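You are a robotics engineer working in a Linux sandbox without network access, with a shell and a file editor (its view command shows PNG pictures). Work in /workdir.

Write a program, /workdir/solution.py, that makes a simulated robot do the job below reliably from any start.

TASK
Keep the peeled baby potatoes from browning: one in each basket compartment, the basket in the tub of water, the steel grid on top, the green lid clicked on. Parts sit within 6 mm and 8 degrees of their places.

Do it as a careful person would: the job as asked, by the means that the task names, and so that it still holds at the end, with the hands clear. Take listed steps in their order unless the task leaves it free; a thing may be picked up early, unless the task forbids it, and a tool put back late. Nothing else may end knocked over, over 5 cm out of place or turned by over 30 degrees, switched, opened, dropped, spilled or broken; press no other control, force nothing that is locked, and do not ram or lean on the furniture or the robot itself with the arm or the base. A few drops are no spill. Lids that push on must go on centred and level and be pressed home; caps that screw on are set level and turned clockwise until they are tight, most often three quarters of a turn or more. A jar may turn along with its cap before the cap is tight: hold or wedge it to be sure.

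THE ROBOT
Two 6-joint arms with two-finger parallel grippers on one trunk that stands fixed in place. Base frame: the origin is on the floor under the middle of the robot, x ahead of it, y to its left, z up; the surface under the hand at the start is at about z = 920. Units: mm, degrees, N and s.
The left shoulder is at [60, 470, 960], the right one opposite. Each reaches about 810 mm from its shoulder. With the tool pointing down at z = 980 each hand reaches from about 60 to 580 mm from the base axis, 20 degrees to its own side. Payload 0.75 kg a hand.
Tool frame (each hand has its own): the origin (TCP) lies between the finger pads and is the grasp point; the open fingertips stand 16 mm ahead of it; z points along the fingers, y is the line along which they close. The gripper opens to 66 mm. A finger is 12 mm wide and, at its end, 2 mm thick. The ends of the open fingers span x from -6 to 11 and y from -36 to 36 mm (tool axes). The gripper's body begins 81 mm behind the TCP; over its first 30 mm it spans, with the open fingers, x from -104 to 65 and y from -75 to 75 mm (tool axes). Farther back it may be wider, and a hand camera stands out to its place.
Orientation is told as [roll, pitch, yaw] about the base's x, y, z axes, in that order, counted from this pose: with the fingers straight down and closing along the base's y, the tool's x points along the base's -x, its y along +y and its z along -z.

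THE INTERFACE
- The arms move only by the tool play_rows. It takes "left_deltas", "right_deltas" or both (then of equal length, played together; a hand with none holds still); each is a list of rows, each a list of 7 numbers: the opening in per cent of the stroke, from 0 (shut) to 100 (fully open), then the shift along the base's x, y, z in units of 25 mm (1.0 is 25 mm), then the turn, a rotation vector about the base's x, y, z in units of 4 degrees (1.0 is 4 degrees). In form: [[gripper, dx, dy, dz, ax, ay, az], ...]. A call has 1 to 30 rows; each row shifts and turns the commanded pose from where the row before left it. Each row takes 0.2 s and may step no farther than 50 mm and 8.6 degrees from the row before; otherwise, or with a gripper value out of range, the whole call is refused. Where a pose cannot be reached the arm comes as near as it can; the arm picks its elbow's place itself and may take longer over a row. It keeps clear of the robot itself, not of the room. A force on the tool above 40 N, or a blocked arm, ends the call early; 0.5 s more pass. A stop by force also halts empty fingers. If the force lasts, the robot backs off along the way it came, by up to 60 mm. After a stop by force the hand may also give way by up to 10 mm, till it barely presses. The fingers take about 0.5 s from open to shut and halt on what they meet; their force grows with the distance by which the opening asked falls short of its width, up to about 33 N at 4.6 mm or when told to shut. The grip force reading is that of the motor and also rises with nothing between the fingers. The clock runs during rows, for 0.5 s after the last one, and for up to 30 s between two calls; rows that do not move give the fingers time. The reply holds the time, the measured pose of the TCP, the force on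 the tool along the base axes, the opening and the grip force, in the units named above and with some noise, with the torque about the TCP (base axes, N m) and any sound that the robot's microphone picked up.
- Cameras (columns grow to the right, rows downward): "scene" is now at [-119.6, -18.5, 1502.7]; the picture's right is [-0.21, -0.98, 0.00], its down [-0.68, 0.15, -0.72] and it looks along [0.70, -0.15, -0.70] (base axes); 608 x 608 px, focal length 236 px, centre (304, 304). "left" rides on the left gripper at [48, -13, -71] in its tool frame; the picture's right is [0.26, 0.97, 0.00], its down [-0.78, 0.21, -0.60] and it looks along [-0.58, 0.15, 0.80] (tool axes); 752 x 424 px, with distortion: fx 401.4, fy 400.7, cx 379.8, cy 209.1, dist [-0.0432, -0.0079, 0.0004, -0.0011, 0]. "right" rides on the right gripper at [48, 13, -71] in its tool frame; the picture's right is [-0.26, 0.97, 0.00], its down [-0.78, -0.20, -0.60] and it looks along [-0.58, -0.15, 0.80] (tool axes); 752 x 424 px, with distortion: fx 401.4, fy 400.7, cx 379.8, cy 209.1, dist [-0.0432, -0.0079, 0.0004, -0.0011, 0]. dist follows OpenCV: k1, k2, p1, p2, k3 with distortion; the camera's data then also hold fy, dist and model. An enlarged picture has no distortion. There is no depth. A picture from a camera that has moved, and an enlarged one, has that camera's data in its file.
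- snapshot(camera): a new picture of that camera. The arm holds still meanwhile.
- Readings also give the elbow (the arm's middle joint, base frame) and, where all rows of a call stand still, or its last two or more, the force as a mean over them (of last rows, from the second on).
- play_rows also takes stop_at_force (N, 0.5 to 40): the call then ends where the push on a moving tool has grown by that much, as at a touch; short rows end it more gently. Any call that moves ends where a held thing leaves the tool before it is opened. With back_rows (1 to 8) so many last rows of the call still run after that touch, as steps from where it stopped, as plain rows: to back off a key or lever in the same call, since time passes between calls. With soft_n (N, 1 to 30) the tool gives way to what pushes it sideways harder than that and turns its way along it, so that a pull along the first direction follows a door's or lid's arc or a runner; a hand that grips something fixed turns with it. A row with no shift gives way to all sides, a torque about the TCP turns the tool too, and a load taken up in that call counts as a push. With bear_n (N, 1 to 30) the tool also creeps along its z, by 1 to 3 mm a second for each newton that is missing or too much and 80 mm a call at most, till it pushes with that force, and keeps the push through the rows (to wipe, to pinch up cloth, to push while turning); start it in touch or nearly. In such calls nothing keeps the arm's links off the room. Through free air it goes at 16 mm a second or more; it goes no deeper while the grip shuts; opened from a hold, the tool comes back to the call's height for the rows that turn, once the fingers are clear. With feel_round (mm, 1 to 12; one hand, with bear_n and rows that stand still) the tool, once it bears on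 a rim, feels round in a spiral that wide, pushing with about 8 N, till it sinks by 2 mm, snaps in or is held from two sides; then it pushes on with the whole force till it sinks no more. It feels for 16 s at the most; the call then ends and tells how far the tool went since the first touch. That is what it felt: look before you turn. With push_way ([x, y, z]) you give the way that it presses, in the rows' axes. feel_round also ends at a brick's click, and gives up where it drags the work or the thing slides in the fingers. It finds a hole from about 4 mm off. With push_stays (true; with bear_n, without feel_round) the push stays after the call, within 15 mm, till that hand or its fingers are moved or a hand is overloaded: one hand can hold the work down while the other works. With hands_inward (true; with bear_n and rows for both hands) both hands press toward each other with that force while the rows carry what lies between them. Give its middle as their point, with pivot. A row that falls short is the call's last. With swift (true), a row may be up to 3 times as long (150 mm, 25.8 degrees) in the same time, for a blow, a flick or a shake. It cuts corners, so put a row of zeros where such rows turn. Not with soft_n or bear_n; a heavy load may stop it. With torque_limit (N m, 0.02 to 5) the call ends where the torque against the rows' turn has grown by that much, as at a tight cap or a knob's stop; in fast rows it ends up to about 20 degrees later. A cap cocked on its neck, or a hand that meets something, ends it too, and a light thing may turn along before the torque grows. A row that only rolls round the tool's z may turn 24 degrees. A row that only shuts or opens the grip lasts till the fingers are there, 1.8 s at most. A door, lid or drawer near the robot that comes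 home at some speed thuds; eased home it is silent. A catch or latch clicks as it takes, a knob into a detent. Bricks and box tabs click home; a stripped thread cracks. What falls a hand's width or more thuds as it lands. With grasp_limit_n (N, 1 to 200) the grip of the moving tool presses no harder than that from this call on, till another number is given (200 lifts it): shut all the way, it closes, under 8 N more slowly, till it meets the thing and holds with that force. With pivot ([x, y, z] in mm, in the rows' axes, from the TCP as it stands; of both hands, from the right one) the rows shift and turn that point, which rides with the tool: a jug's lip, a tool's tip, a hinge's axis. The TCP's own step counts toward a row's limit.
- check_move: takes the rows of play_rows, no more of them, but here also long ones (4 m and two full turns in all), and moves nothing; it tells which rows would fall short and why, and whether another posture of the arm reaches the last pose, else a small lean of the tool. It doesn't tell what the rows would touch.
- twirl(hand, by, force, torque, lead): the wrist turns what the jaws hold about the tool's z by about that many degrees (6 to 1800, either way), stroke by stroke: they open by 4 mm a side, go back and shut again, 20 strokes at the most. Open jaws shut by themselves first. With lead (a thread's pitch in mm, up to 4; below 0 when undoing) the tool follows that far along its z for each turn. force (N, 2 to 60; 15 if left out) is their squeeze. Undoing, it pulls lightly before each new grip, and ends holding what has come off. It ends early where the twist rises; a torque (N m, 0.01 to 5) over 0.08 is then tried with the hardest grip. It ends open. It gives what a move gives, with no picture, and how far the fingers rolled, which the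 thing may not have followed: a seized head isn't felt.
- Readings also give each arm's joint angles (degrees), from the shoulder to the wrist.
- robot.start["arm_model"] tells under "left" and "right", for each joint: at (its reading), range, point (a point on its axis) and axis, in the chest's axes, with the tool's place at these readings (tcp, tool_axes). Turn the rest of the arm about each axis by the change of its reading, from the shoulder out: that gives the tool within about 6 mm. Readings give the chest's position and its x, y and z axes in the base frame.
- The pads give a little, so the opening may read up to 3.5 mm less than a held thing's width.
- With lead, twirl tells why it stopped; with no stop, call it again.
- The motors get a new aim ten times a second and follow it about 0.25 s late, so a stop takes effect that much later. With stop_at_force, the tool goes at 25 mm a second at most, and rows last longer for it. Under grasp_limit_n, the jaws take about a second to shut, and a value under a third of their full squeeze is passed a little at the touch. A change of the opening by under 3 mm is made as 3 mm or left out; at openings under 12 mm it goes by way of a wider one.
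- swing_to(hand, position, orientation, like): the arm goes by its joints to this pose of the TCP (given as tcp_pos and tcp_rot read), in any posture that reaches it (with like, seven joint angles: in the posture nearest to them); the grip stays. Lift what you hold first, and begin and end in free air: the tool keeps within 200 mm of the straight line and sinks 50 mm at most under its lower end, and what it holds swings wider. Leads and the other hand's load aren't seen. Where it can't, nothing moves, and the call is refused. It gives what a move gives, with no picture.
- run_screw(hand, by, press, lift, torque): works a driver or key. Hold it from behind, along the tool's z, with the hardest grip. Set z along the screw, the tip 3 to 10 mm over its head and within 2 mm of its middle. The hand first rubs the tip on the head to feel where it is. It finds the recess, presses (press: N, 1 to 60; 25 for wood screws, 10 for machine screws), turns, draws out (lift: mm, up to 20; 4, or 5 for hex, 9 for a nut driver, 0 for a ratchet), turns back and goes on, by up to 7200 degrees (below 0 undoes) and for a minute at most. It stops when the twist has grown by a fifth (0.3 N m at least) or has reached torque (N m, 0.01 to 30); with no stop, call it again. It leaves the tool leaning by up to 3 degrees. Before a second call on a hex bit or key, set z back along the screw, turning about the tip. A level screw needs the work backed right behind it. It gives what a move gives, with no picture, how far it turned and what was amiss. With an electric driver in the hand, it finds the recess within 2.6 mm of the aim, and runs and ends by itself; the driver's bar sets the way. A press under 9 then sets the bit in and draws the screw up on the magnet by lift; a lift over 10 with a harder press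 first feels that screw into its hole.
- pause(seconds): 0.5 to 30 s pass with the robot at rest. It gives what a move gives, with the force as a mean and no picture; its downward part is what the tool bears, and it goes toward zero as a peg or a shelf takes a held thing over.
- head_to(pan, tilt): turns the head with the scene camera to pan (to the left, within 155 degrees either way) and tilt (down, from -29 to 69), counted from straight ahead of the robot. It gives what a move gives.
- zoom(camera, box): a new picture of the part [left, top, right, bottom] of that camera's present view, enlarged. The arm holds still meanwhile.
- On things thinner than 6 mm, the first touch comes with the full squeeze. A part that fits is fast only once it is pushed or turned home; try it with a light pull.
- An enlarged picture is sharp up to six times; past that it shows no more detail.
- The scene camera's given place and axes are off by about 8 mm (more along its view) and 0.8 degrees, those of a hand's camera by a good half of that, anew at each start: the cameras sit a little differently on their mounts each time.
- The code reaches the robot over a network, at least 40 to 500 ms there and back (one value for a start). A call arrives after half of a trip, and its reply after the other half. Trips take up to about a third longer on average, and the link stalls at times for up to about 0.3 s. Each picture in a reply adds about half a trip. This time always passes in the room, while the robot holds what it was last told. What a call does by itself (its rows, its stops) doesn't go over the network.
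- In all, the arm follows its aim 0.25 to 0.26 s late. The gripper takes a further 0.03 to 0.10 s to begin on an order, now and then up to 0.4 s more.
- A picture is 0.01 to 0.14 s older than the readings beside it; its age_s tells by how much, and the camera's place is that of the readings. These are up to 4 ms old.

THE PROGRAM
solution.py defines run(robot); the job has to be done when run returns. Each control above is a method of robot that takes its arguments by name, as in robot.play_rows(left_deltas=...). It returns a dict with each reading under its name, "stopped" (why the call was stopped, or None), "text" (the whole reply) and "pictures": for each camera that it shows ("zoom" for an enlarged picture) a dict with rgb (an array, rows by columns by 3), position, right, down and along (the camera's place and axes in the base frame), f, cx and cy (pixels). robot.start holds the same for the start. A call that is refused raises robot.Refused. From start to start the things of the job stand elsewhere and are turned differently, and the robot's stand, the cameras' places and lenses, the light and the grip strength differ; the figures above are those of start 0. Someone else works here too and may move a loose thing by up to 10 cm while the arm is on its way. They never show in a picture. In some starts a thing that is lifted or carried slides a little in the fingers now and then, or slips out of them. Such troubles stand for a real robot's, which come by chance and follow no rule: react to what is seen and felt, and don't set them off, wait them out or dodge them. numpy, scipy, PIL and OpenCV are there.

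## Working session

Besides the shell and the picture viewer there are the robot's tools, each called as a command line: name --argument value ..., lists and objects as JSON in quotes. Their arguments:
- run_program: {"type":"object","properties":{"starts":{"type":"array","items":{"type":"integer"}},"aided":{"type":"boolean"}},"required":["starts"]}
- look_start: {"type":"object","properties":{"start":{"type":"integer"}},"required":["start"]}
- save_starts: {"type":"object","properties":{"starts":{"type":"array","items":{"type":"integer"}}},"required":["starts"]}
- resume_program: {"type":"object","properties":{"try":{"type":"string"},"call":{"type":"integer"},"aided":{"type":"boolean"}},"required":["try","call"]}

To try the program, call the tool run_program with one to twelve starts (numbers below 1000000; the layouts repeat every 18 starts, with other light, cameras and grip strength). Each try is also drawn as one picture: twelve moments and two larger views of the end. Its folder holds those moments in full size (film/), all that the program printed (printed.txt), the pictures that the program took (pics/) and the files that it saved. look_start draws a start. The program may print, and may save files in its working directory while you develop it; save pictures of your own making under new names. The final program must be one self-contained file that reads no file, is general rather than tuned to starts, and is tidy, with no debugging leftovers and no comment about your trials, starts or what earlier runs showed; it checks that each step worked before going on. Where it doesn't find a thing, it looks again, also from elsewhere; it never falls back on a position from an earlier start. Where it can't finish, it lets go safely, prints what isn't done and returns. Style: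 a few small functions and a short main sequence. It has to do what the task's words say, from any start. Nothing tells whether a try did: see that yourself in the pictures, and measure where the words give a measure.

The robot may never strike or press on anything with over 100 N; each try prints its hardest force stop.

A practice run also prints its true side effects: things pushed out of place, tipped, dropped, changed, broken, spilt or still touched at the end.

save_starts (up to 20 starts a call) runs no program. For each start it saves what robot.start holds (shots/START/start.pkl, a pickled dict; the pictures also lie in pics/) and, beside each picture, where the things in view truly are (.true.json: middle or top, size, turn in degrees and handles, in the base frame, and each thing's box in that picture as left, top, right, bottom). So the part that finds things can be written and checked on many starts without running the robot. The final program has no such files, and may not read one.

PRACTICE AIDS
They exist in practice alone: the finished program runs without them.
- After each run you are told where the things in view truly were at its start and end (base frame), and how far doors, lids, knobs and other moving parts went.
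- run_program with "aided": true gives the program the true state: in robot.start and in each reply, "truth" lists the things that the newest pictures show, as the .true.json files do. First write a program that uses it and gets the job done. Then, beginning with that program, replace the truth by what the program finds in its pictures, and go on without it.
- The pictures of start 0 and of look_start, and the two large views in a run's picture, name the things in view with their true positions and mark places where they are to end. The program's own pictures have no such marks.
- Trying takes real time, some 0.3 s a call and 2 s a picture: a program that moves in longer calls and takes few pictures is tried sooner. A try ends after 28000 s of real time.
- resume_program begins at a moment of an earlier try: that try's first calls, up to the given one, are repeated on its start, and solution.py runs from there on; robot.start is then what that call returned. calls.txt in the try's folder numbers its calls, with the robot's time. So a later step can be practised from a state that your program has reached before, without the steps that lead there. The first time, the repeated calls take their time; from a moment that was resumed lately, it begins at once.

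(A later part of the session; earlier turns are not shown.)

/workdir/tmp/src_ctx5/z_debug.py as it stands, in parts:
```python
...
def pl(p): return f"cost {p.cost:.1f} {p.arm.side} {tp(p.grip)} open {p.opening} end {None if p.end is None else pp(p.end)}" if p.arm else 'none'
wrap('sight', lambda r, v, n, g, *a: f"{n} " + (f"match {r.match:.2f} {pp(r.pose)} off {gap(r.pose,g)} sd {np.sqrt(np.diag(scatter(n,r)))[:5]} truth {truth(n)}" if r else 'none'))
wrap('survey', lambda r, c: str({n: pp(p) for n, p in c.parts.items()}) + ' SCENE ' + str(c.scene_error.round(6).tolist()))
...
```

```bash
cd /workdir && sed -i "s/wrap('sight', lambda r, v, n, g, \*a:/wrap('sight', lambda r, v, n, g, *a, **k:/" src/z_debug.py && ./build.sh && cat src/a_geom.py src/b_vision.py
```

```text
from collections import namedtuple
from contextlib import suppress
from itertools import chain

import cv2
import numpy as np
from scipy.optimize import least_squares
from scipy.spatial.transform import Rotation

UP = np.array([0.0, 0.0, 1.0])
TABLE = 920.0


class Trouble(Exception):
    """A step did not work; the caller looks again and retries."""


# ---------------------------------------------------------------- poses

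def frame(place=(0, 0, 0), axes=np.eye(3)):
    place, axes = np.asarray(place, float), np.asarray(axes, float)
    pose = np.zeros(np.broadcast_shapes(place.shape[:-1], axes.shape[:-2]) + (4, 4))
    pose[..., :3, :3], pose[..., :3, 3], pose[..., 3, 3] = axes, place, 1
    return pose


def spin(vector):
    return Rotation.from_rotvec(vector, degrees=True).as_matrix()


def about(axis, angle):
    """Rotation matrices about the base axis number 0, 1 or 2."""
    c, s = np.cos(np.radians(angle)), np.sin(np.radians(angle))
    axes = np.zeros(np.shape(angle) + (3, 3))
    i, j = (axis + 1) % 3, (axis + 2) % 3
    axes[..., axis, axis] = 1
    axes[..., i, i], axes[..., i, j], axes[..., j, i], axes[..., j, j] = c, -s, s, c
    return axes


def apply(pose, points):
    """Points (n, 3) carried by one pose or by a stack of poses."""
    return points @ pose[..., :3, :3].swapaxes(-1, -2) + (pose[..., None, :3, 3] if pose.ndim > 2 else pose[:3, 3])


def nudge(pose, step):
    """The pose shifted by step[:3] and turned about its own origin by step[3:]."""
    return frame(pose[:3, 3] + step[:3], spin(step[3:]) @ pose[:3, :3])


def shifted(pose, shift):
    return frame(pose[..., :3, 3] + shift, pose[..., :3, :3])


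def gap(a, b):
    """The step that takes pose b to pose a."""
    turn = Rotation.from_matrix(a[..., :3, :3] @ b[..., :3, :3].swapaxes(-1, -2))
    return np.concatenate([a[..., :3, 3] - b[..., :3, 3], turn.as_rotvec(degrees=True)], -1)


def norm(vector):
    return np.linalg.norm(vector, axis=-1)


def heading(vector):
    return np.degrees(np.arctan2(vector[..., 1], vector[..., 0]))


def tilt(pose):
    return np.degrees(np.arccos(np.clip(pose[2, 2], -1, 1)))


def combinations(*ranges):
    return np.stack(np.meshgrid(*ranges, indexing="ij"), -1).reshape(-1, len(ranges)).astype(float)


inverse = np.linalg.inv


# ---------------------------------------------------------------- arm geometry

SHOULDER = {"left": np.array([60.0, 470.0, 960.0]), "right": np.array([60.0, -470.0, 960.0])}
UPPER_ARM, FOREARM, HAND, ELBOW_CRANK = 305.9, 300.0, 200.0, 11.25
JOINT_LOW = np.array([-100, -60, 28, -120, 15, -170.0])
JOINT_HIGH = np.array([100, 65, 150, 120, 120, 170.0])
DOWN = np.diag([-1.0, 1.0, -1.0])


def tool_axes(bearing, lean, roll=0.0, sideways=0.0):
    """Fingers leaning from straight down toward a bearing; roll 180 puts the camera on top."""
    return about(2, bearing) @ about(1, -np.asarray(lean)) @ about(0, sideways) @ about(2, roll) @ DOWN


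def links(side, q):
    """Elbow, wrist, forearm axes and tool pose at joint angles q."""
    base = about(2, q[..., 0])
    elbow = SHOULDER[side] + UPPER_ARM * (base @ about(1, q[..., 1] + ELBOW_CRANK))[..., 2]
    forearm = base @ about(1, q[..., 1] + q[..., 2]) @ about(2, q[..., 3])
    wrist = elbow + FOREARM * forearm[..., 2]
    axes = forearm @ about(1, q[..., 4]) @ about(2, q[..., 5])
    return elbow, wrist, forearm, frame(wrist + HAND * axes[..., 2], axes)


def forward(side, q):
    return links(side, q)[3]


def joints(side, pose):
    """Joint angles for tool poses; out of reach, the elbow comes out straight."""
    wrist = pose[..., :3, 3] - HAND * pose[..., :3, 2] - SHOULDER[side]
    reach = norm(wrist)
    bend = np.arccos(np.clip((reach ** 2 - UPPER_ARM ** 2 - FOREARM ** 2) / (2 * UPPER_ARM * FOREARM), -1, 1))
    pitch = np.arccos(wrist[..., 2] / reach) - np.arctan2(FOREARM * np.sin(bend), UPPER_ARM + FOREARM * np.cos(bend))
    m = (about(2, heading(wrist)) @ about(1, np.degrees(pitch + bend))).swapaxes(-1, -2) @ pose[..., :3, :3]
    q = np.degrees(np.stack([np.arctan2(wrist[..., 1], wrist[..., 0]), pitch, bend,
                             np.arctan2(m[..., 1, 2], m[..., 0, 2]), np.arccos(np.clip(m[..., 2, 2], -1, 1)),
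                             np.arctan2(m[..., 2, 1], -m[..., 2, 0])], -1))
    return q + [0, -ELBOW_CRANK, ELBOW_CRANK, 0, 0, 0]


def joint_margin(q):
    return np.minimum(q - JOINT_LOW, JOINT_HIGH - q).min(-1)


def gravity_load(side, q):
    """Rough torque of the arm's own weight on each joint (N m)."""
    elbow, wrist, forearm, tool = links(side, q)
    shoulder, pitch_axis = SHOULDER[side], about(2, q[..., 0])[..., 1]
    hand = wrist + 85 * tool[..., :3, 2] - 17 * tool[..., :3, 0]

    def torque(pivot, axis, masses):
        return sum((np.cross(place - pivot, -9.81e-3 * mass * UP) * axis).sum(-1) for mass, place in masses)

    masses = [(0.8, 0.3 * shoulder + 0.7 * elbow), (0.75, 0.45 * elbow + 0.55 * wrist), (0.8, hand)]
    return np.stack([0 * q[..., 0], torque(shoulder, pitch_axis, masses), torque(elbow, pitch_axis, masses[1:]),
                     torque(wrist, forearm[..., 2], masses[2:]), torque(wrist, forearm[..., 1], masses[2:]),
                     torque(wrist, tool[..., :3, 2], masses[2:])], -1)


def hand_pieces(opening):
    """Convex pieces of the hand as points in the tool frame: fingers, rail, camera, bracket, housing, wrist."""
    def box(xs, ys, zs):
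        points = combinations(*(np.linspace(a, b, 2 + int((b - a) / 14)) for a, b in (xs, ys, zs)))
        return points[((points == points.min(0)) | (points == points.max(0))).sum(1) > 1]

    finger = np.array([[x, opening / 2 + y, 16 - back] for back in (0, 6, 12, 18, 24, 31, 39, 48, 58, 70, 83)
                       for x in (-5.5 - 0.13 * back, 5.5 + 0.22 * back) for y in (0.1 * back, 2 + 0.44 * min(back, 70))])
    rail = box((-36, 36), (-75, 75), (-111, -81))
    rail[:, 0] *= np.interp(abs(rail[:, 1]), (25, 75), (1, 0.6))
    return [finger, finger * [1, -1, 1], rail, box((40, 65), (-26, 26), (-98, -66)),
            box((-80, -36), (-24, 24), (-160, -118)), box((-114, -72), (-24, 24), (-135, -93)),
            box((-36, 36), (-42, 42), (-230, -111))]


# ---------------------------------------------------------------- pictures

def picture_pose(picture):
    axes = np.column_stack([picture[name] for name in ("right", "down", "along")])
    return frame(picture["position"], Rotation.from_matrix(axes).as_matrix())


class View:
    """A picture, with the best known pose of the camera that took it."""

    def __init__(self, picture, pose):
        self.pose, self.told = pose, picture_pose(picture)
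        self.focal = np.array([picture["f"], picture.get("fy", picture["f"])])
        self.centre = np.array([picture["cx"], picture["cy"]]) - 0.5
        self.dist = np.array(picture.get("dist", np.zeros(5)), float)
        self.clear = np.pad(np.ones(np.subtract(picture["rgb"].shape[:2], 8), np.uint8), 4)
        red, green, blue = np.moveaxis(picture["rgb"].astype(np.float32), 2, 0)
        self.channels = {"green": np.maximum(green - red, -10), "steel": blue / 2, "dark": -red - green, "lit": green / 2,
                         "pale": np.minimum(red, green), "yellow": np.minimum(red, green) - blue}

    def project(self, points):
        local = (points - self.pose[:3, 3]) @ self.pose[:3, :3]
        x, y = np.moveaxis(local[..., :2] / np.maximum(local[..., 2:], 1), -1, 0)
        k1, k2, p1, p2, k3 = self.dist
        r = np.minimum(x * x + y * y, 2)
        return np.stack([x * k + 2 * p1 * x * y + p2 * (r + 2 * x * x),
                         y * k + p1 * (r + 2 * y * y) + 2 * p2 * x * y], -1) * self.focal + self.centre

    def rays(self, pixels):
        flat = cv2.undistortPoints(((pixels - self.centre) / self.focal).reshape(-1, 1, 2), np.eye(3), self.dist)
        rays = np.c_[flat[:, 0], np.ones(len(flat))] @ self.pose[:3, :3].T
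        return rays / norm(rays)[:, None]

    def on_level(self, pixels, height):
        rays = self.rays(pixels)
        return self.pose[:3, 3] + rays * (height - self.pose[2, 3]) / np.minimum(rays[:, 2:], -1e-3)

    def scale(self, points):
        """Pixels to the millimetre at these points."""
        return self.focal[0] / np.maximum((points - self.pose[:3, 3]) @ self.pose[:3, 2], 1)

    def hide(self, corners):
        """Marks the part of the picture that a convex body covers, unless it is the camera's own housing."""
        local = apply(inverse(self.pose), corners)
        ahead = corners[local[:, 2] > 12]
        if len(ahead) > 2 and norm(local.mean(0)) > 38:
            cv2.fillConvexPoly(self.clear, cv2.convexHull(self.project(ahead).clip(-4e3, 4e3).astype(np.int32)), 0)

    def shows(self, pixels):
        x, y = np.moveaxis(np.clip(pixels, 0, np.subtract(self.clear.shape[::-1], 1)).astype(int), -1, 0)
        return self.clear[y, x] > 0

    def blurred(self, channel, blur):
        key = channel, round(max(blur, 0.7), 1)
        if key not in self.channels:
            self.channels[key] = cv2.GaussianBlur(self.channels[channel], (0, 0), key[1])
        return self.channels[key]


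def sample(image, pixels):
    return cv2.remap(image, pixels.astype(np.float32), None, cv2.INTER_CUBIC, borderMode=cv2.BORDER_REPLICATE)


# ---------------------------------------------------------------- shapes of the parts (origin: middle of the underside)

def circle(radius, height, count):
    return about(2, np.linspace(0, 360, count, endpoint=False))[..., 0] * radius + height * UP


def ring(radii, heights, channel, count=120, solid=False):
    """A ring that stands out in a channel; of a solid disc only the outer edge does."""
    corners = np.stack([circle(r, z, count) for r in radii for z in heights], 1)
    return Band(corners, np.cross(UP, circle(1, 0, count)), channel, solid)


def dividers():
    along = np.repeat(circle(1, 0, 4), 16, 0)
    middle = along * np.tile(np.linspace(12, 66, 16), 4)[:, None] + BASKET_RIM * UP
    return Band(np.stack([middle + np.cross(along, UP) * half for half in (-1.5, 1.5)], 1), along, "lit", False)


def post_outline():
    """The tip of the basket's post, which stands clear of water and grid, as seen from the side of its negative x."""
    ends, sides = circle(7, 0, 30), combinations((0,), (-7, 7), range(78, 84))
    ends[:, 2] = np.where(ends[:, 0] > 0, 84, 77)
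    return Band(np.r_[ends, sides][:, None], np.r_[np.cross(UP, ends), -sides[:, 1:2] * UP] / 7, "green", True)


Band = namedtuple("Band", "corners tangents channel solid")
Shape = namedtuple("Shape", "bands least_match height tubes grip_height grip_width", defaults=[None] * 4)
BASKET_RIM, BASKET_FLOOR, BOARD = 49.6, 4.0, 8.0
SEATS = {"basket": 6.0, "grid": 6.0 + BASKET_RIM, "lid": 93.0}
SHAPES = {
    "basket": Shape([ring((69, 73), (44.6, BASKET_RIM), "green"), ring((68.8, 72.8), (0.5, 5.6), "green"), dividers(),
                     *[ring((r - 2, r + 2), (0.5, BASKET_FLOOR), "green", 60) for r in (24, 40, 56)],
                     ring((5.2,), (86,), "lit", 20, True)], 0.22, 86, [(-99, 73, 50), (-99, 7, 86)], 74, 14),
    "grid": Shape([ring((66.1, 68.7), (2.3, 3), "steel"), ring((38.1, 40.7), (2.3, 3), "steel", 60),
                   ring((9.1, 12.7), (28,), "steel", 30)], 0.3, 28, [(-99, 69, 3), (-99, 13, 28)], 19, 26),
    "tub": Shape([ring((78.3, 81.2), (100,), "dark"), ring((78.4,), (59.8,), "steel", 120, True),
                  ring((78.4,), (4,), "steel", 120, True)], 0.2, 100, [(78, 82, 100)]),
    "rim": Shape([ring((78.3, 81.2), (100,), "dark")], 0.25),
    "post": Shape([post_outline()], 0.25),
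    "lid": Shape([ring((85,), (8, 10), "green", 120, True), ring((14,), (36,), "lit", 30, True)], 0.4, 36, [(-99, 85, 11), (-99, 16, 36)], 25, 32),
}
POTATO = np.array([25.0, 19.0, 17.0])


# ---------------------------------------------------------------- finding round parts

def likely_places(view, bands, places, count):
    """The few of these places at which a level part best explains the picture."""
    score = np.zeros(len(places))
    blur = 1.5 * view.scale(places.mean(0))
    for band in bands[:2]:
        middle = band.corners.mean(1)[::len(band.corners) // 30]
        outward = middle * [1, 1, 0] / norm(middle[:, :2])[:, None]
        for part in np.array_split(np.arange(len(places)), len(places) // 10000 + 1):
            pixels = [view.project(places[part, None] + middle + outward * step) for step in (-6, 0, 6)]
            inner, on, outer = (sample(view.blurred(band.channel, blur), p) for p in pixels)
            contrast = inner - outer if band.solid else on - np.maximum(inner, outer)
            score[part] += (np.clip(contrast, -2, 8) * view.shows(pixels[1])).mean(1)
    found = []
    for _ in range(count):
        found.append((score.max(), places[score.argmax()]))
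        score[norm((places - found[-1][1])[:, :2]) < 25] = -np.inf
    return found


def places_round(centre, reach, lifts=(0,)):
    across = [np.arange(-r, r + 1, 3.0) for r in np.broadcast_to(reach, 2)]
    return centre + np.stack(np.meshgrid(*across, lifts), -1).reshape(-1, 3)


def band_offsets(view, band, pose, reach):
    """How far each piece of a band lies from where the pose puts it: points, normals, pixels, weights."""
    corners = apply(pose, band.corners)
    points, pixels = corners.mean(1), view.project(corners)
    middle = pixels.mean(1)
    way = view.project(points + band.tangents @ pose[:3, :3].T) - view.project(points)
    normal = way[:, ::-1] * [1, -1] / (norm(way)[:, None] + 1e-9)
    sides = np.einsum("nkj,nj->nk", pixels - middle[:, None], normal)
    step = max(0.5, reach / 16)
    shifts, half = np.arange(-reach, reach + step / 2, step), max(1, step)

    def level(offset):
        return sample(view.blurred(band.channel, step), middle[:, None] + normal[:, None] * (offset[:, None] + shifts)[..., None])

    rise = level(sides.min(1) + half) - level(sides.min(1) - half)
    fall = level(sides.max(1) - half) - level(sides.max(1) + half)
    score = rise if band.solid else 0.6 * np.minimum(rise, fall) + 0.2 * (rise + fall)
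    peaks = (score[:, 1:-1] >= score[:, :-2]) & (score[:, 1:-1] >= score[:, 2:])
    strength = score[:, 1:-1] * peaks
    best = (strength * (1 - 0.4 * (shifts[1:-1] / reach) ** 2)).argmax(1)
    before, at, after = (score[np.arange(len(best)), best + k] for k in range(3))
    offset = shifts[best + 1] + step * np.clip((before - after) / np.minimum(before - 2 * at + after, -1e-6) / 2, -1, 1)
    weight = np.clip((strength[np.arange(len(best)), best] - 4) / 8, 0, 1)
    return points, normal, offset, weight * view.shows(middle), view.shows(middle)


def refine(view, name, guess, spread, reach=6.0):
    """Fits a part's pose to its edges. Spread is the guess's uncertainty, reach the search width in mm."""
    pose, bands = guess, SHAPES[name].bands
    prior = np.diag(np.array([*spread[:5], spread[5] if name == "basket" else 1e-3], float) ** -2)
    for width in np.geomspace(max(reach * view.scale(guess[:3, 3]), 4), 3, 6):
        points, normal, offset, weight, seen = map(np.concatenate, zip(*[band_offsets(view, b, pose, width) for b in bands]))
        local, pixels = apply(inverse(pose), points), view.project(points)
        slope = np.stack([((view.project(apply(nudge(pose, e / 100), local)) - pixels) * normal).sum(1) * 100 for e in np.eye(6)], 1)
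        step = np.zeros(6)
        for tolerance in np.geomspace(width, max(0.5, width / 6), 8):
            trust = weight / (1 + ((offset - slope @ step) / tolerance) ** 2) ** 2 / max(tolerance, 1) ** 2
            information = slope.T @ (trust[:, None] * slope)
            step = np.linalg.solve(information + prior, slope.T @ (trust * offset) - prior @ gap(pose, guess))
        pose = nudge(pose, step)
    bell = np.exp(-(offset - slope @ step) ** 2 / 6.5)
    agreement = np.minimum(2 * weight, 1) * (2 * bell ** 4 - bell)
    return Sighting(view, pose, information, agreement.sum() / max(seen.sum(), 0.35 * len(seen)))


Sighting = namedtuple("Sighting", "view pose information match")
ON_TABLE, ANYHOW = [20, 20, 0.5, 0.2, 0.2, 5], [20, 20, 20, 6, 6, 5]


def sight(view, name, guess, spread, reach=0, lifts=(0,), strictness=1.0):
    """Fits a part at a guess and within reach of it; None if the picture does not bear it out."""
    shape = SHAPES[name]
    starts = [guess[:3, 3]]
    if reach:
        starts += [place for _, place in likely_places(view, shape.bands, places_round(guess[:3, 3], reach, lifts), 2)]
    best = max((refine(view, name, frame(place, guess[:3, :3]), spread) for place in starts), key=lambda s: s.match)
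    return best if best.match > strictness * shape.least_match else None


def any_turn(sighting):
    """The basket's sighting, with the turn of its dividers found afresh."""
    turned = (nudge(sighting.pose, [0, 0, 0, 0, 0, turn]) for turn in range(-40, 50, 10))
    return max((refine(sighting.view, "basket", pose, ANYHOW, 3) for pose in turned), key=lambda s: s.match)


def scatter(name, sighting):
    """Covariance of a sighted pose."""
    floor = np.array([0.4, 0.4, 0.4, 0.15, 0.15, 0.4 if name == "basket" else 1e3])
    information = sighting.information if name == "basket" else np.pad(sighting.information[:5, :5], (0, 1))
    return 4 * inverse(information + 1e-5 * np.eye(6)) + np.diag(floor ** 2)


def whitener(covariance):
    return np.linalg.cholesky(inverse(covariance)).T


# ---------------------------------------------------------------- finding potatoes

Potato = namedtuple("Potato", "pose eye match")


def potato_outlines(view, poses, size):
    """Points round the outline of a potato at each pose, shrunk or enlarged by size."""
    body = poses[:, :3, :3] * POTATO
    eye = np.linalg.solve(body, (view.pose[:3, 3] - poses[:, :3, 3])[..., None])[..., 0]
    across = np.cross(eye, [1, 0.1, 0])
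    axes = np.stack([across, np.cross(eye, across), eye], 1)
    return poses[:, None, :3, 3] + size * circle(1, 0, 32) @ (axes / norm(axes)[..., None]) @ body.swapaxes(1, 2)


def potato_match(view, poses, contrast):
    """The share of each outline along which the inside is paler or yellower than the outside by this contrast."""
    inner, outer = (view.project(potato_outlines(view, poses, size)) for size in (0.88, 1.14))
    pale, yellow = (view.blurred(name, 0.7 * view.scale(poses[0, :3, 3])) for name in ("pale", "yellow"))
    rise = np.maximum(sample(pale, inner) - sample(pale, outer), 1.5 * (sample(yellow, inner) - sample(yellow, outer)))
    seen = view.shows(outer)
    return (np.tanh(rise.clip(0) / contrast) * seen).sum(1) / np.maximum(seen.sum(1), 27)


def potato_coloured(view, places, least_pale):
    """Whether the picture round each place is pale all over and yellow in parts."""
    spots = view.project(places[:, None] + np.r_[circle(7, 0, 6), circle(14, 0, 12)])
    pale, yellow = (sample(view.blurred(name, 1), spots) for name in ("pale", "yellow"))
    return ((pale > least_pale).mean(1) > 0.9) & ((yellow > 15).mean(1) > 0.1)


def fit_potato(view, place):
    pose = frame(place)
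    for step, turns in ((2.5, range(0, 180, 20)), (0.8, range(-12, 13, 4))):
        steps = combinations(range(-3, 4), range(-3, 4), (0,), turns)
        poses = frame(pose[:3, 3] + step * steps[:, :3], about(2, steps[:, 3]) @ pose[:3, :3])
        pose = poses[potato_match(view, poses, 80).argmax()]
    return Potato(pose, view.pose[:3, 3], potato_match(view, pose[None], 30)[0])


def find_potatoes(view, places, least_match, least_pale):
    """The lying potatoes that the view shows at these places, the clearest first."""
    found = []
    places = places[view.shows(view.project(places))]
    places = places[potato_coloured(view, places, least_pale)] if len(places) else places
    if len(places):
        scores = np.max([potato_match(view, frame(places, about(2, turn)), 30) for turn in range(0, 180, 30)], 0)
        while scores.max() > least_match - 0.15:
            found.append(fit_potato(view, places[scores.argmax()]))
            scores[norm(places - places[scores.argmax()]) < 32] = 0
    return [potato for potato in found if potato.match > least_match]


def crossing(place, potatoes):
    """The point near a place at which the lines of sight to one potato meet."""
    weight, total = np.eye(3) / 8, place / 8
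    for potato in potatoes:
        sight_line = potato.pose[:3, 3] - potato.eye
        across = np.eye(3) - np.outer(sight_line, sight_line) / (sight_line @ sight_line)
        weight, total = weight + across, total + across @ potato.pose[:3, 3]
    return np.linalg.solve(weight, total)
```

```bash
cd /workdir && cat src/c_arm.py src/d_cell.py
```

```text
# ---------------------------------------------------------------- one arm

ROW_UNITS = np.array([25, 25, 25, 4, 4, 4])
FULL_OPENING = 66.0
JOINT_STIFFNESS = np.array([240, 240, 240, 60, 60, 60.0])  # N m a radian
SAG, FRICTION = 0.16, 0.1  # degrees by which a joint trails its aim, for each N m of load
# Joint offsets, joint give under load, camera mount, shift of the shoulder.
ERROR_SPREAD = np.r_[[2.5] * 6, 1e-3, 0.15, 0.3, 1, 1, 1, [5] * 3, [0.5] * 3, 12, 12]


def size(miss):
    """How much a step matters: most of all its sideways shift and its tilt."""
    return max(norm(miss[:3] * [1, 1, 0.5]), norm(miss[3:] * [1.2, 1.2, 0.5]))


class Arm:
    """An arm, with a model of how its true pose differs from its readings."""

    def __init__(self, robot, side):
        self.robot, self.side = robot, side
        self.errors, self.opening, self.heard = np.zeros(len(ERROR_SPREAD)), FULL_OPENING, ""
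        self.load, self.held, self.taken_from, self.mishaps = None, None, None, []
        self.mount = inverse(self.note(robot.start)) @ picture_pose(robot.start["pictures"][side])
        self.restart(self.q, astray=True)

    def restart(self, aim, astray):
        """Aim is what the motors were told, goal where the joints are meant to be, trim a running correction."""
        self.aim, self.goal, self.trim, self.way, self.astray = aim, self.q, np.zeros(6), np.zeros(6), astray

    def note(self, reply):
        turn = Rotation.from_euler("xyz", reply[self.side + "_tcp_rot"], degrees=True).as_matrix()
        told = frame(reply[self.side + "_tcp_pos"], turn @ DOWN)
        self.q, self.width, self.posture = joints(self.side, told), reply[self.side + "_width"], reply[self.side + "_joint angles"]
        return told

    def joint_errors(self, q, errors):
        return errors[:6] + errors[6:12] * gravity_load(self.side, q)

    def pose_at(self, q, errors=None):
        errors = self.errors if errors is None else errors
        return shifted(forward(self.side, q + self.joint_errors(q, errors)), [*errors[18:], 0])

    def joints_for(self, pose):
        q = joints(self.side, shifted(pose, [*-self.errors[18:], 0]))
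        return q - self.joint_errors(q - self.joint_errors(q, self.errors), self.errors)

    def camera_pose(self, told, errors=None):
        errors = self.errors if errors is None else errors
        return self.pose_at(joints(self.side, told @ inverse(self.mount)), errors) @ nudge(self.mount, errors[12:18])

    @property
    def pose(self):
        return self.pose_at(self.q)

    def play(self, aims, rest=0, **options):
        """Moves the aim through these joint angles, a row or more for each."""
        poses = forward(self.side, np.array([self.aim, *aims]))
        steps = []
        for step in gap(poses[1:], poses[:-1]):
            count = 1 + int(max(norm(step[:3]) / 40, norm(step[3:]) / 8))
            steps += [step / count] * count
        rows = [[100 * self.opening / FULL_OPENING, *map(float, step / ROW_UNITS)] for step in steps + [np.zeros(6)] * rest]
        for first in range(0, len(rows), 30):
            reply = self.robot.play_rows(**{self.side + "_deltas": rows[first:first + 30]}, **options)
            self.note(reply)
            self.heard += reply["text"]
            if reply["stopped"] or first + 30 >= len(rows) and abs(self.q - aims[-1]).max() > 14:
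                self.restart(self.q, astray=True)
                raise Trouble(f"the {self.side} arm stopped: {reply['stopped'] or 'it fell short'}")
        self.aim = aims[-1]

    def reset_aim(self, place):
        """The motors' aim is unknown at first and after a stop; this sets it to a place nearby, fingers down."""
        self.note(self.robot.swing_to(hand=self.side, position=place.tolist(), orientation=[0, 0, 0], like=self.posture))
        self.restart(joints(self.side, frame(place, DOWN)), astray=False)

    def grip(self, opening, **options):
        self.opening = float(np.clip(opening, 0, FULL_OPENING))
        self.play([self.aim], 2, **options)

    def follow(self, path, rest):
        """Runs through joint angles, with the aim leading each joint by its sag and friction."""
        aims, self.goal = [], path[-1]
        for last, q in zip([self.q, *path], path):
            self.way, load = np.where(abs(q - last) > 0.04, np.sign(q - last), self.way), gravity_load(self.side, q)
            aims.append(q + self.trim + FRICTION * abs(load) * self.way - SAG * load)
        self.play(aims, rest)

    def steer(self, pose, rows=1):
        """One step to a pose that also makes up for most of the last step's miss."""
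        self.trim = np.clip(self.trim + 0.7 * (self.goal - self.q), -6, 6)
        self.follow(np.linspace(self.q, self.joints_for(pose), rows + 1)[1:], 1)

    def settle(self, pose, tolerance=1.0):
        """Creeps onto a pose unless something is in the way; tells the distance that is left."""
        left, stuck = norm(gap(pose, self.pose)[:3]), 0
        for _ in range(8):
            if size(gap(pose, self.pose)) < tolerance or stuck == 2:
                break
            self.steer(pose)
            before, left = left, norm(gap(pose, self.pose)[:3])
            stuck = stuck + 1 if left > 4 and abs(before - left) < 0.7 else 0
        return left

    def relax(self):
        """Takes away whatever push the corrections have built up."""
        self.trim, self.way = np.zeros(6), np.zeros(6)
        self.follow([self.q], 1)

    def glide(self, pose, stride=12.0):
        """A straight line in short corrected steps."""
        start = self.pose
        way = gap(pose, start)
        count = 1 + int(max(norm(way[:3]), 2.5 * norm(way[3:])) / stride)
        for k in range(1, count + 1):
            point = nudge(start, way * k / count)
            self.steer(point, 1 + int(stride / 15))
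            if norm(gap(point, self.pose)[:3]) > 12 + stride / 2:
                raise Trouble(f"the {self.side} hand met something")

    def open_by(self, more):
        """Opens the fingers; where walls stop them, which would lift the basket, it does so higher up."""
        opening = min(self.width + more, FULL_OPENING)
        self.relax()
        for _ in range(6):
            self.grip(opening)
            if self.width > opening - 1.3:
                return
            self.grip(self.width - 3)
            self.glide(shifted(self.pose, 4 * UP))

    def press(self, force):
        """Leads each joint by just what makes the tool push straight down with this force."""
        slope = (self.pose_at(self.q + np.eye(6) / 100)[:, 2, 3] - self.pose[2, 3]) * 100
        lead = -force * np.degrees(slope) / 1000 / JOINT_STIFFNESS
        self.play(list(np.linspace(self.aim, self.q + np.degrees(lead), 4)[1:]), 2)


# ---------------------------------------------------------------- the workplace as seen

TILES = [(np.array([440.0, y, TABLE]), 330) for y in (200, -300)]
PARKED = {side: frame([300, 1.1 * SHOULDER[side][1], TABLE + 240], DOWN) for side in SHOULDER}


class Cell:
    """The robot's arms and cameras, and where the parts were last seen."""

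    def __init__(self, robot):
        self.robot = robot
        self.arms = {side: Arm(robot, side) for side in SHOULDER}
        self.scene_picture, self.scene_error = robot.start["pictures"]["scene"], np.eye(4)
        self.parts, self.potatoes, self.missed, self.pressed = {}, [], [], False

    def view(self, picture, pose):
        view = View(picture, pose)
        for arm in self.arms.values():
            for piece in hand_pieces(arm.width):
                view.hide(apply(arm.pose, piece))
        return view

    def zoom(self, point, reach):
        """The scene camera's enlarged picture of the place round a point."""
        pose = self.scene_error @ picture_pose(self.scene_picture)
        scene = View(self.scene_picture, pose)
        size, half = np.array(scene.clear.shape[::-1]), min(reach * scene.scale(point), 200)
        middle = np.clip(scene.project(point), half + 1, size - half - 1)
        picture = self.robot.zoom(camera="scene", box=np.r_[middle - half, middle + half].tolist())["pictures"]["zoom"]
        return self.view(picture, self.scene_error @ picture_pose(picture))

    def snapshot(self, arm):
        picture = self.robot.snapshot(camera=arm.side)["pictures"][arm.side]
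        return self.view(picture, arm.camera_pose(picture_pose(picture)))

    def place_of(self, name):
        return self.parts[name][:3, 3]


def upright(pose, height):
    return frame([*pose[:2, 3], height], about(2, heading(pose[:, 0])))


def scene_tiles(cell):
    return [cell.zoom(*tile) for tile in TILES]


def hand_views(cell):
    """Pictures of the table from above, beginning with the places that the scene camera sees worst."""
    middle = cell.parts.get("tub", frame([440, -80, TABLE]))[:3, 3]
    for x, y in combinations((120, -70), (0, 190, -190, 380, -380)):
        point = middle + [x, y, 0]
        arm = min(cell.arms.values(), key=lambda arm: norm(point - SHOULDER[arm.side]))
        pose = viewpoint(arm, point, 320, 0, 25, 180, 165)
        if pose is not None:
            park(cell, but=arm)
            swing(cell, arm, pose)
            yield cell.snapshot(arm)


def search_table(cell, name, tiles, taken=()):
    """Looks over the whole table for a part, then closely at the likeliest places, then with the hands' cameras."""
    places = places_round(np.array([450, -80, TABLE]), (260, 620))
    for other in taken:
        places = places[norm((places - cell.place_of(other))[:, :2]) > 110]

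    def likely(view, count):
        shown = places[view.shows(view.project(places))]
        return likely_places(view, SHAPES[name].bands, shown, count) if len(shown) else []

    ranked = sorted((found for view in tiles for found in likely(view, 3)), key=lambda found: -found[0])
    for view, place in chain(((cell.zoom(place + 40 * UP, 125), place) for _, place in ranked[:4]),
                             ((view, place) for view in hand_views(cell) for _, place in likely(view, 2))):
        sighting = sight(view, name, frame(place), ANYHOW, 24, (-15, 0, 15))
        if sighting:
            return any_turn(sighting) if name == "basket" else sighting
    raise Trouble(f"the {name} is not to be seen")


def level_scene_camera(cell, sightings):
    """Corrects the scene camera's height and tilt so that the parts stand level on the table."""
    eye = frame(cell.scene_picture["position"])

    def correction(x):
        return nudge(eye, np.r_[0, 0, x, 0]) @ inverse(eye)

    def misfit(x):
        poses = {name: correction(x) @ sighting.pose for name, sighting in sightings.items()}
        return np.concatenate([whitener(scatter(name, sightings[name])[2:5, 2:5])
                               @ [pose[2, 3] - TABLE, *np.degrees([-pose[1, 2], pose[0, 2]])]
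                               for name, pose in poses.items()] + [x / [10, 1, 1]])

    change = correction(least_squares(misfit, np.zeros(3), loss="soft_l1").x)
    cell.scene_error = change @ cell.scene_error
    for name, sighting in sightings.items():
        sighting.view.pose = change @ sighting.view.pose
        cell.parts[name] = refine(sighting.view, name, upright(change @ sighting.pose, TABLE), ON_TABLE).pose


def survey(cell):
    tiles, sightings = scene_tiles(cell), {}
    for name in ("grid", "basket", "lid", "tub"):
        sightings[name] = search_table(cell, name, tiles, list(sightings))
        cell.parts[name] = sightings[name].pose
    level_scene_camera(cell, sightings)


def look_again(cell, name):
    """Brings a part's pose up to date with the scene camera; tells how far it has moved."""
    guess, model = cell.parts[name], "rim" if name == "tub" else name
    view = cell.zoom(guess[:3, 3] + 40 * UP, 125)
    for arm in cell.arms.values():
        view.hide(apply(arm.pose, load_points(arm)))
    falls = np.arange(0, min(TABLE - guess[2, 3], 0) - 4, -8)
    sighting = sight(view, model, guess, ON_TABLE if name == "tub" else ANYHOW, 30, falls)
    if not sighting:
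        if any(arm.load is not None for arm in cell.arms.values()):
            raise Trouble(f"the {name} is not where it was")
        park(cell)
        sighting = search_table(cell, model, scene_tiles(cell))
    pose = any_turn(sighting).pose if name == "basket" else sighting.pose
    if name == "tub" or tilt(pose) < 1 and abs(pose[2, 3] - TABLE) < 4:
        pose = refine(sighting.view, model, upright(pose, TABLE), ON_TABLE).pose
    cell.parts[name] = pose
    return norm(pose[:3, 3] - guess[:3, 3])


# ---------------------------------------------------------------- keeping clear

def obstacles(cell, but=None):
    """Upright tubes (x, y, inner radius, outer radius, top) round everything that is known."""
    tubes = []
    for name, pose in cell.parts.items():
        if name != but:
            tubes += [(*pose[:2, 3], inner, outer, pose[2, 3] + top) for inner, outer, top in SHAPES[name].tubes]
    return tubes + [(*(potato.pose[:2, 3] + end * potato.pose[:2, 0]), -99, 18, potato.pose[2, 3] + 18)
                    for potato in cell.potatoes for end in (-7, 7) if potato is not but]


def clearance(points, tubes, far_side):
    """Least distance of points (..., n, 3) from the tubes, the table and whatever stands beyond far_side."""
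    x, y, z = np.moveaxis(points, -1, 0).astype(np.float32, order="C")
    least = np.minimum(z - TABLE - 2, np.maximum(np.asarray(far_side)[..., None] - x, z - TABLE - 160))
    for cx, cy, inner, outer, top in np.float32(tubes):
        r = np.sqrt((x - cx) ** 2 + (y - cy) ** 2)
        least = np.minimum(least, np.maximum(np.maximum(r - outer, inner - r), z - top))
    return least.min(-1)


def hand_points(opening):
    return np.concatenate(hand_pieces(opening))


def load_points(arm):
    """Points round what the hand holds, in the tool frame."""
    if arm.load is None:
        return np.zeros((0, 3))
    if isinstance(arm.load, Potato):
        return apply(arm.held, np.r_[circle(1, 0, 12), [UP, -UP]] * POTATO)
    _, radius, top = SHAPES[arm.load].tubes[0]
    return apply(arm.held, np.r_[circle(radius, 0, 24), circle(radius, top, 24)])


def swing(cell, arm, goal):
    """By the joints to a pose in free air, rising on the way as far as the things below require."""
    start, end = arm.q, arm.joints_for(goal)
    count = 3 + int(max(abs((end - start) / [4, 3, 4, 7, 6, 7]).max(), norm(goal[:3, 3] - arm.pose[:3, 3]) / 20))
    share = (1 - np.cos(np.linspace(0, np.pi, count + 1)))[:, None] / 4 + np.linspace(0, 0.5, count + 1)[:, None]
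    arch = np.sqrt(np.sin(np.pi * share).clip(0)) * [0, -1, 0, 0, 0, 0]
    paths = start + (end - start) * share + np.arange(0, 26, 2)[:, None, None] * arch
    points = apply(arm.pose_at(paths), np.r_[hand_points(arm.opening), load_points(arm)])
    tubes = [(x, y, -99, outer, top) for x, y, _, outer, top in obstacles(cell)]
    room = clearance(points, tubes, max(cell.parts.get("tub", frame())[0, 3], min(goal[0, 3], arm.pose[0, 3]) - 80) + 170)
    wanted = np.minimum(30, np.minimum(room[0, 0] + 150 * share[:, 0], room[0, -1] + 150 * (1 - share[:, 0])) - 1)
    arm.trim = np.zeros(6)
    arm.follow(paths[np.minimum(room - wanted, 0).min(1).argmax(), 1:], 2)


def park(cell, but=None):
    for arm in cell.arms.values():
        if arm is not but and norm(gap(PARKED[arm.side], arm.pose)[:3]) > 50:
            swing(cell, arm, PARKED[arm.side])
        if arm is not but and arm.astray:
            arm.reset_aim(PARKED[arm.side][:3, 3])


# ---------------------------------------------------------------- calibrating the arms

def viewpoint(arm, point, distance, turn, lean, roll, height=135):
    """A reachable pose, high above the table, from which the hand's camera looks at a point."""
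    bearing = heading(point - SHOULDER[arm.side]) + turn
    for more_lean, farther in combinations(range(0, 50, 5), (0, 40)):
        axes = tool_axes(bearing, lean + more_lean, roll)
        camera = frame(axes=axes) @ arm.mount
        pose = frame(point - (distance + farther) * camera[:3, 2] - camera[:3, 3], axes)
        if joint_margin(arm.joints_for(pose)) > 2 and apply(pose, hand_points(FULL_OPENING))[:, 2].min() > TABLE + height:
            return pose
    return None


TOURS = {"left": [("basket", 280, 0, 5, -90), ("basket", 280, 0, 0, 0), ("basket", 280, 0, 10, 90),
                  ("basket", 280, -20, 25, 180), ("grid", 280, -20, 45, 180), ("grid", 300, 0, 20, 110)],
         "right": [("lid", 300, 0, 5, -90), ("lid", 280, 0, 0, 0), ("lid", 300, 0, 10, 90),
                   ("lid", 280, 20, 25, 180), ("tub", 300, 20, 45, 180), ("grid", 320, -20, 55, 180)]}


def fit_errors(cell, arm, sightings):
    weighted = [(cell.parts[name], sighting, whitener(scatter(name, sighting))) for name, sighting in sightings]

    def misfit(errors):
        return np.concatenate([weight @ gap(seen.view.pose @ inverse(arm.camera_pose(seen.view.told, errors)) @ pose, seen.pose)
                               for pose, seen, weight in weighted] + [errors / ERROR_SPREAD])

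    result = least_squares(misfit, arm.errors, loss="cauchy", f_scale=3, x_scale=ERROR_SPREAD)
    arm.errors = result.x
    return int(np.sum(norm(result.fun[:-len(ERROR_SPREAD)].reshape(-1, 6)) < 4))


def calibrate(cell, arm):
    """Looks at the parts from several sides to learn where the hand and its camera truly are."""
    for _ in range(3):
        sightings, agreeing, arm.errors = [], 0, 0 * arm.errors
        for target, *angles in TOURS[arm.side]:
            pose = viewpoint(arm, cell.place_of(target) + SHAPES[target].height / 2 * UP, *angles)
            if pose is None:
                continue
            swing(cell, arm, pose)
            view = cell.snapshot(arm)
            for name, guess in cell.parts.items():
                rim = apply(guess, SHAPES[name].bands[0].corners.mean(1))
                if view.shows(view.project(rim)).mean() > 0.55 and norm(guess[:3, 3] - view.pose[:3, 3]) < 450:
                    sightings += [(name, seen) for seen in [sight(view, name, guess, ANYHOW, 60, (-20, 0, 20))] if seen]
            agreeing = fit_errors(cell, arm, sightings)
        park(cell)
        moves = [look_again(cell, name) for name in sorted({name for name, _ in sightings})]
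        if agreeing >= 5 and max(moves) < 2:
            return
    raise Trouble(f"the {arm.side} arm could not be calibrated")
```

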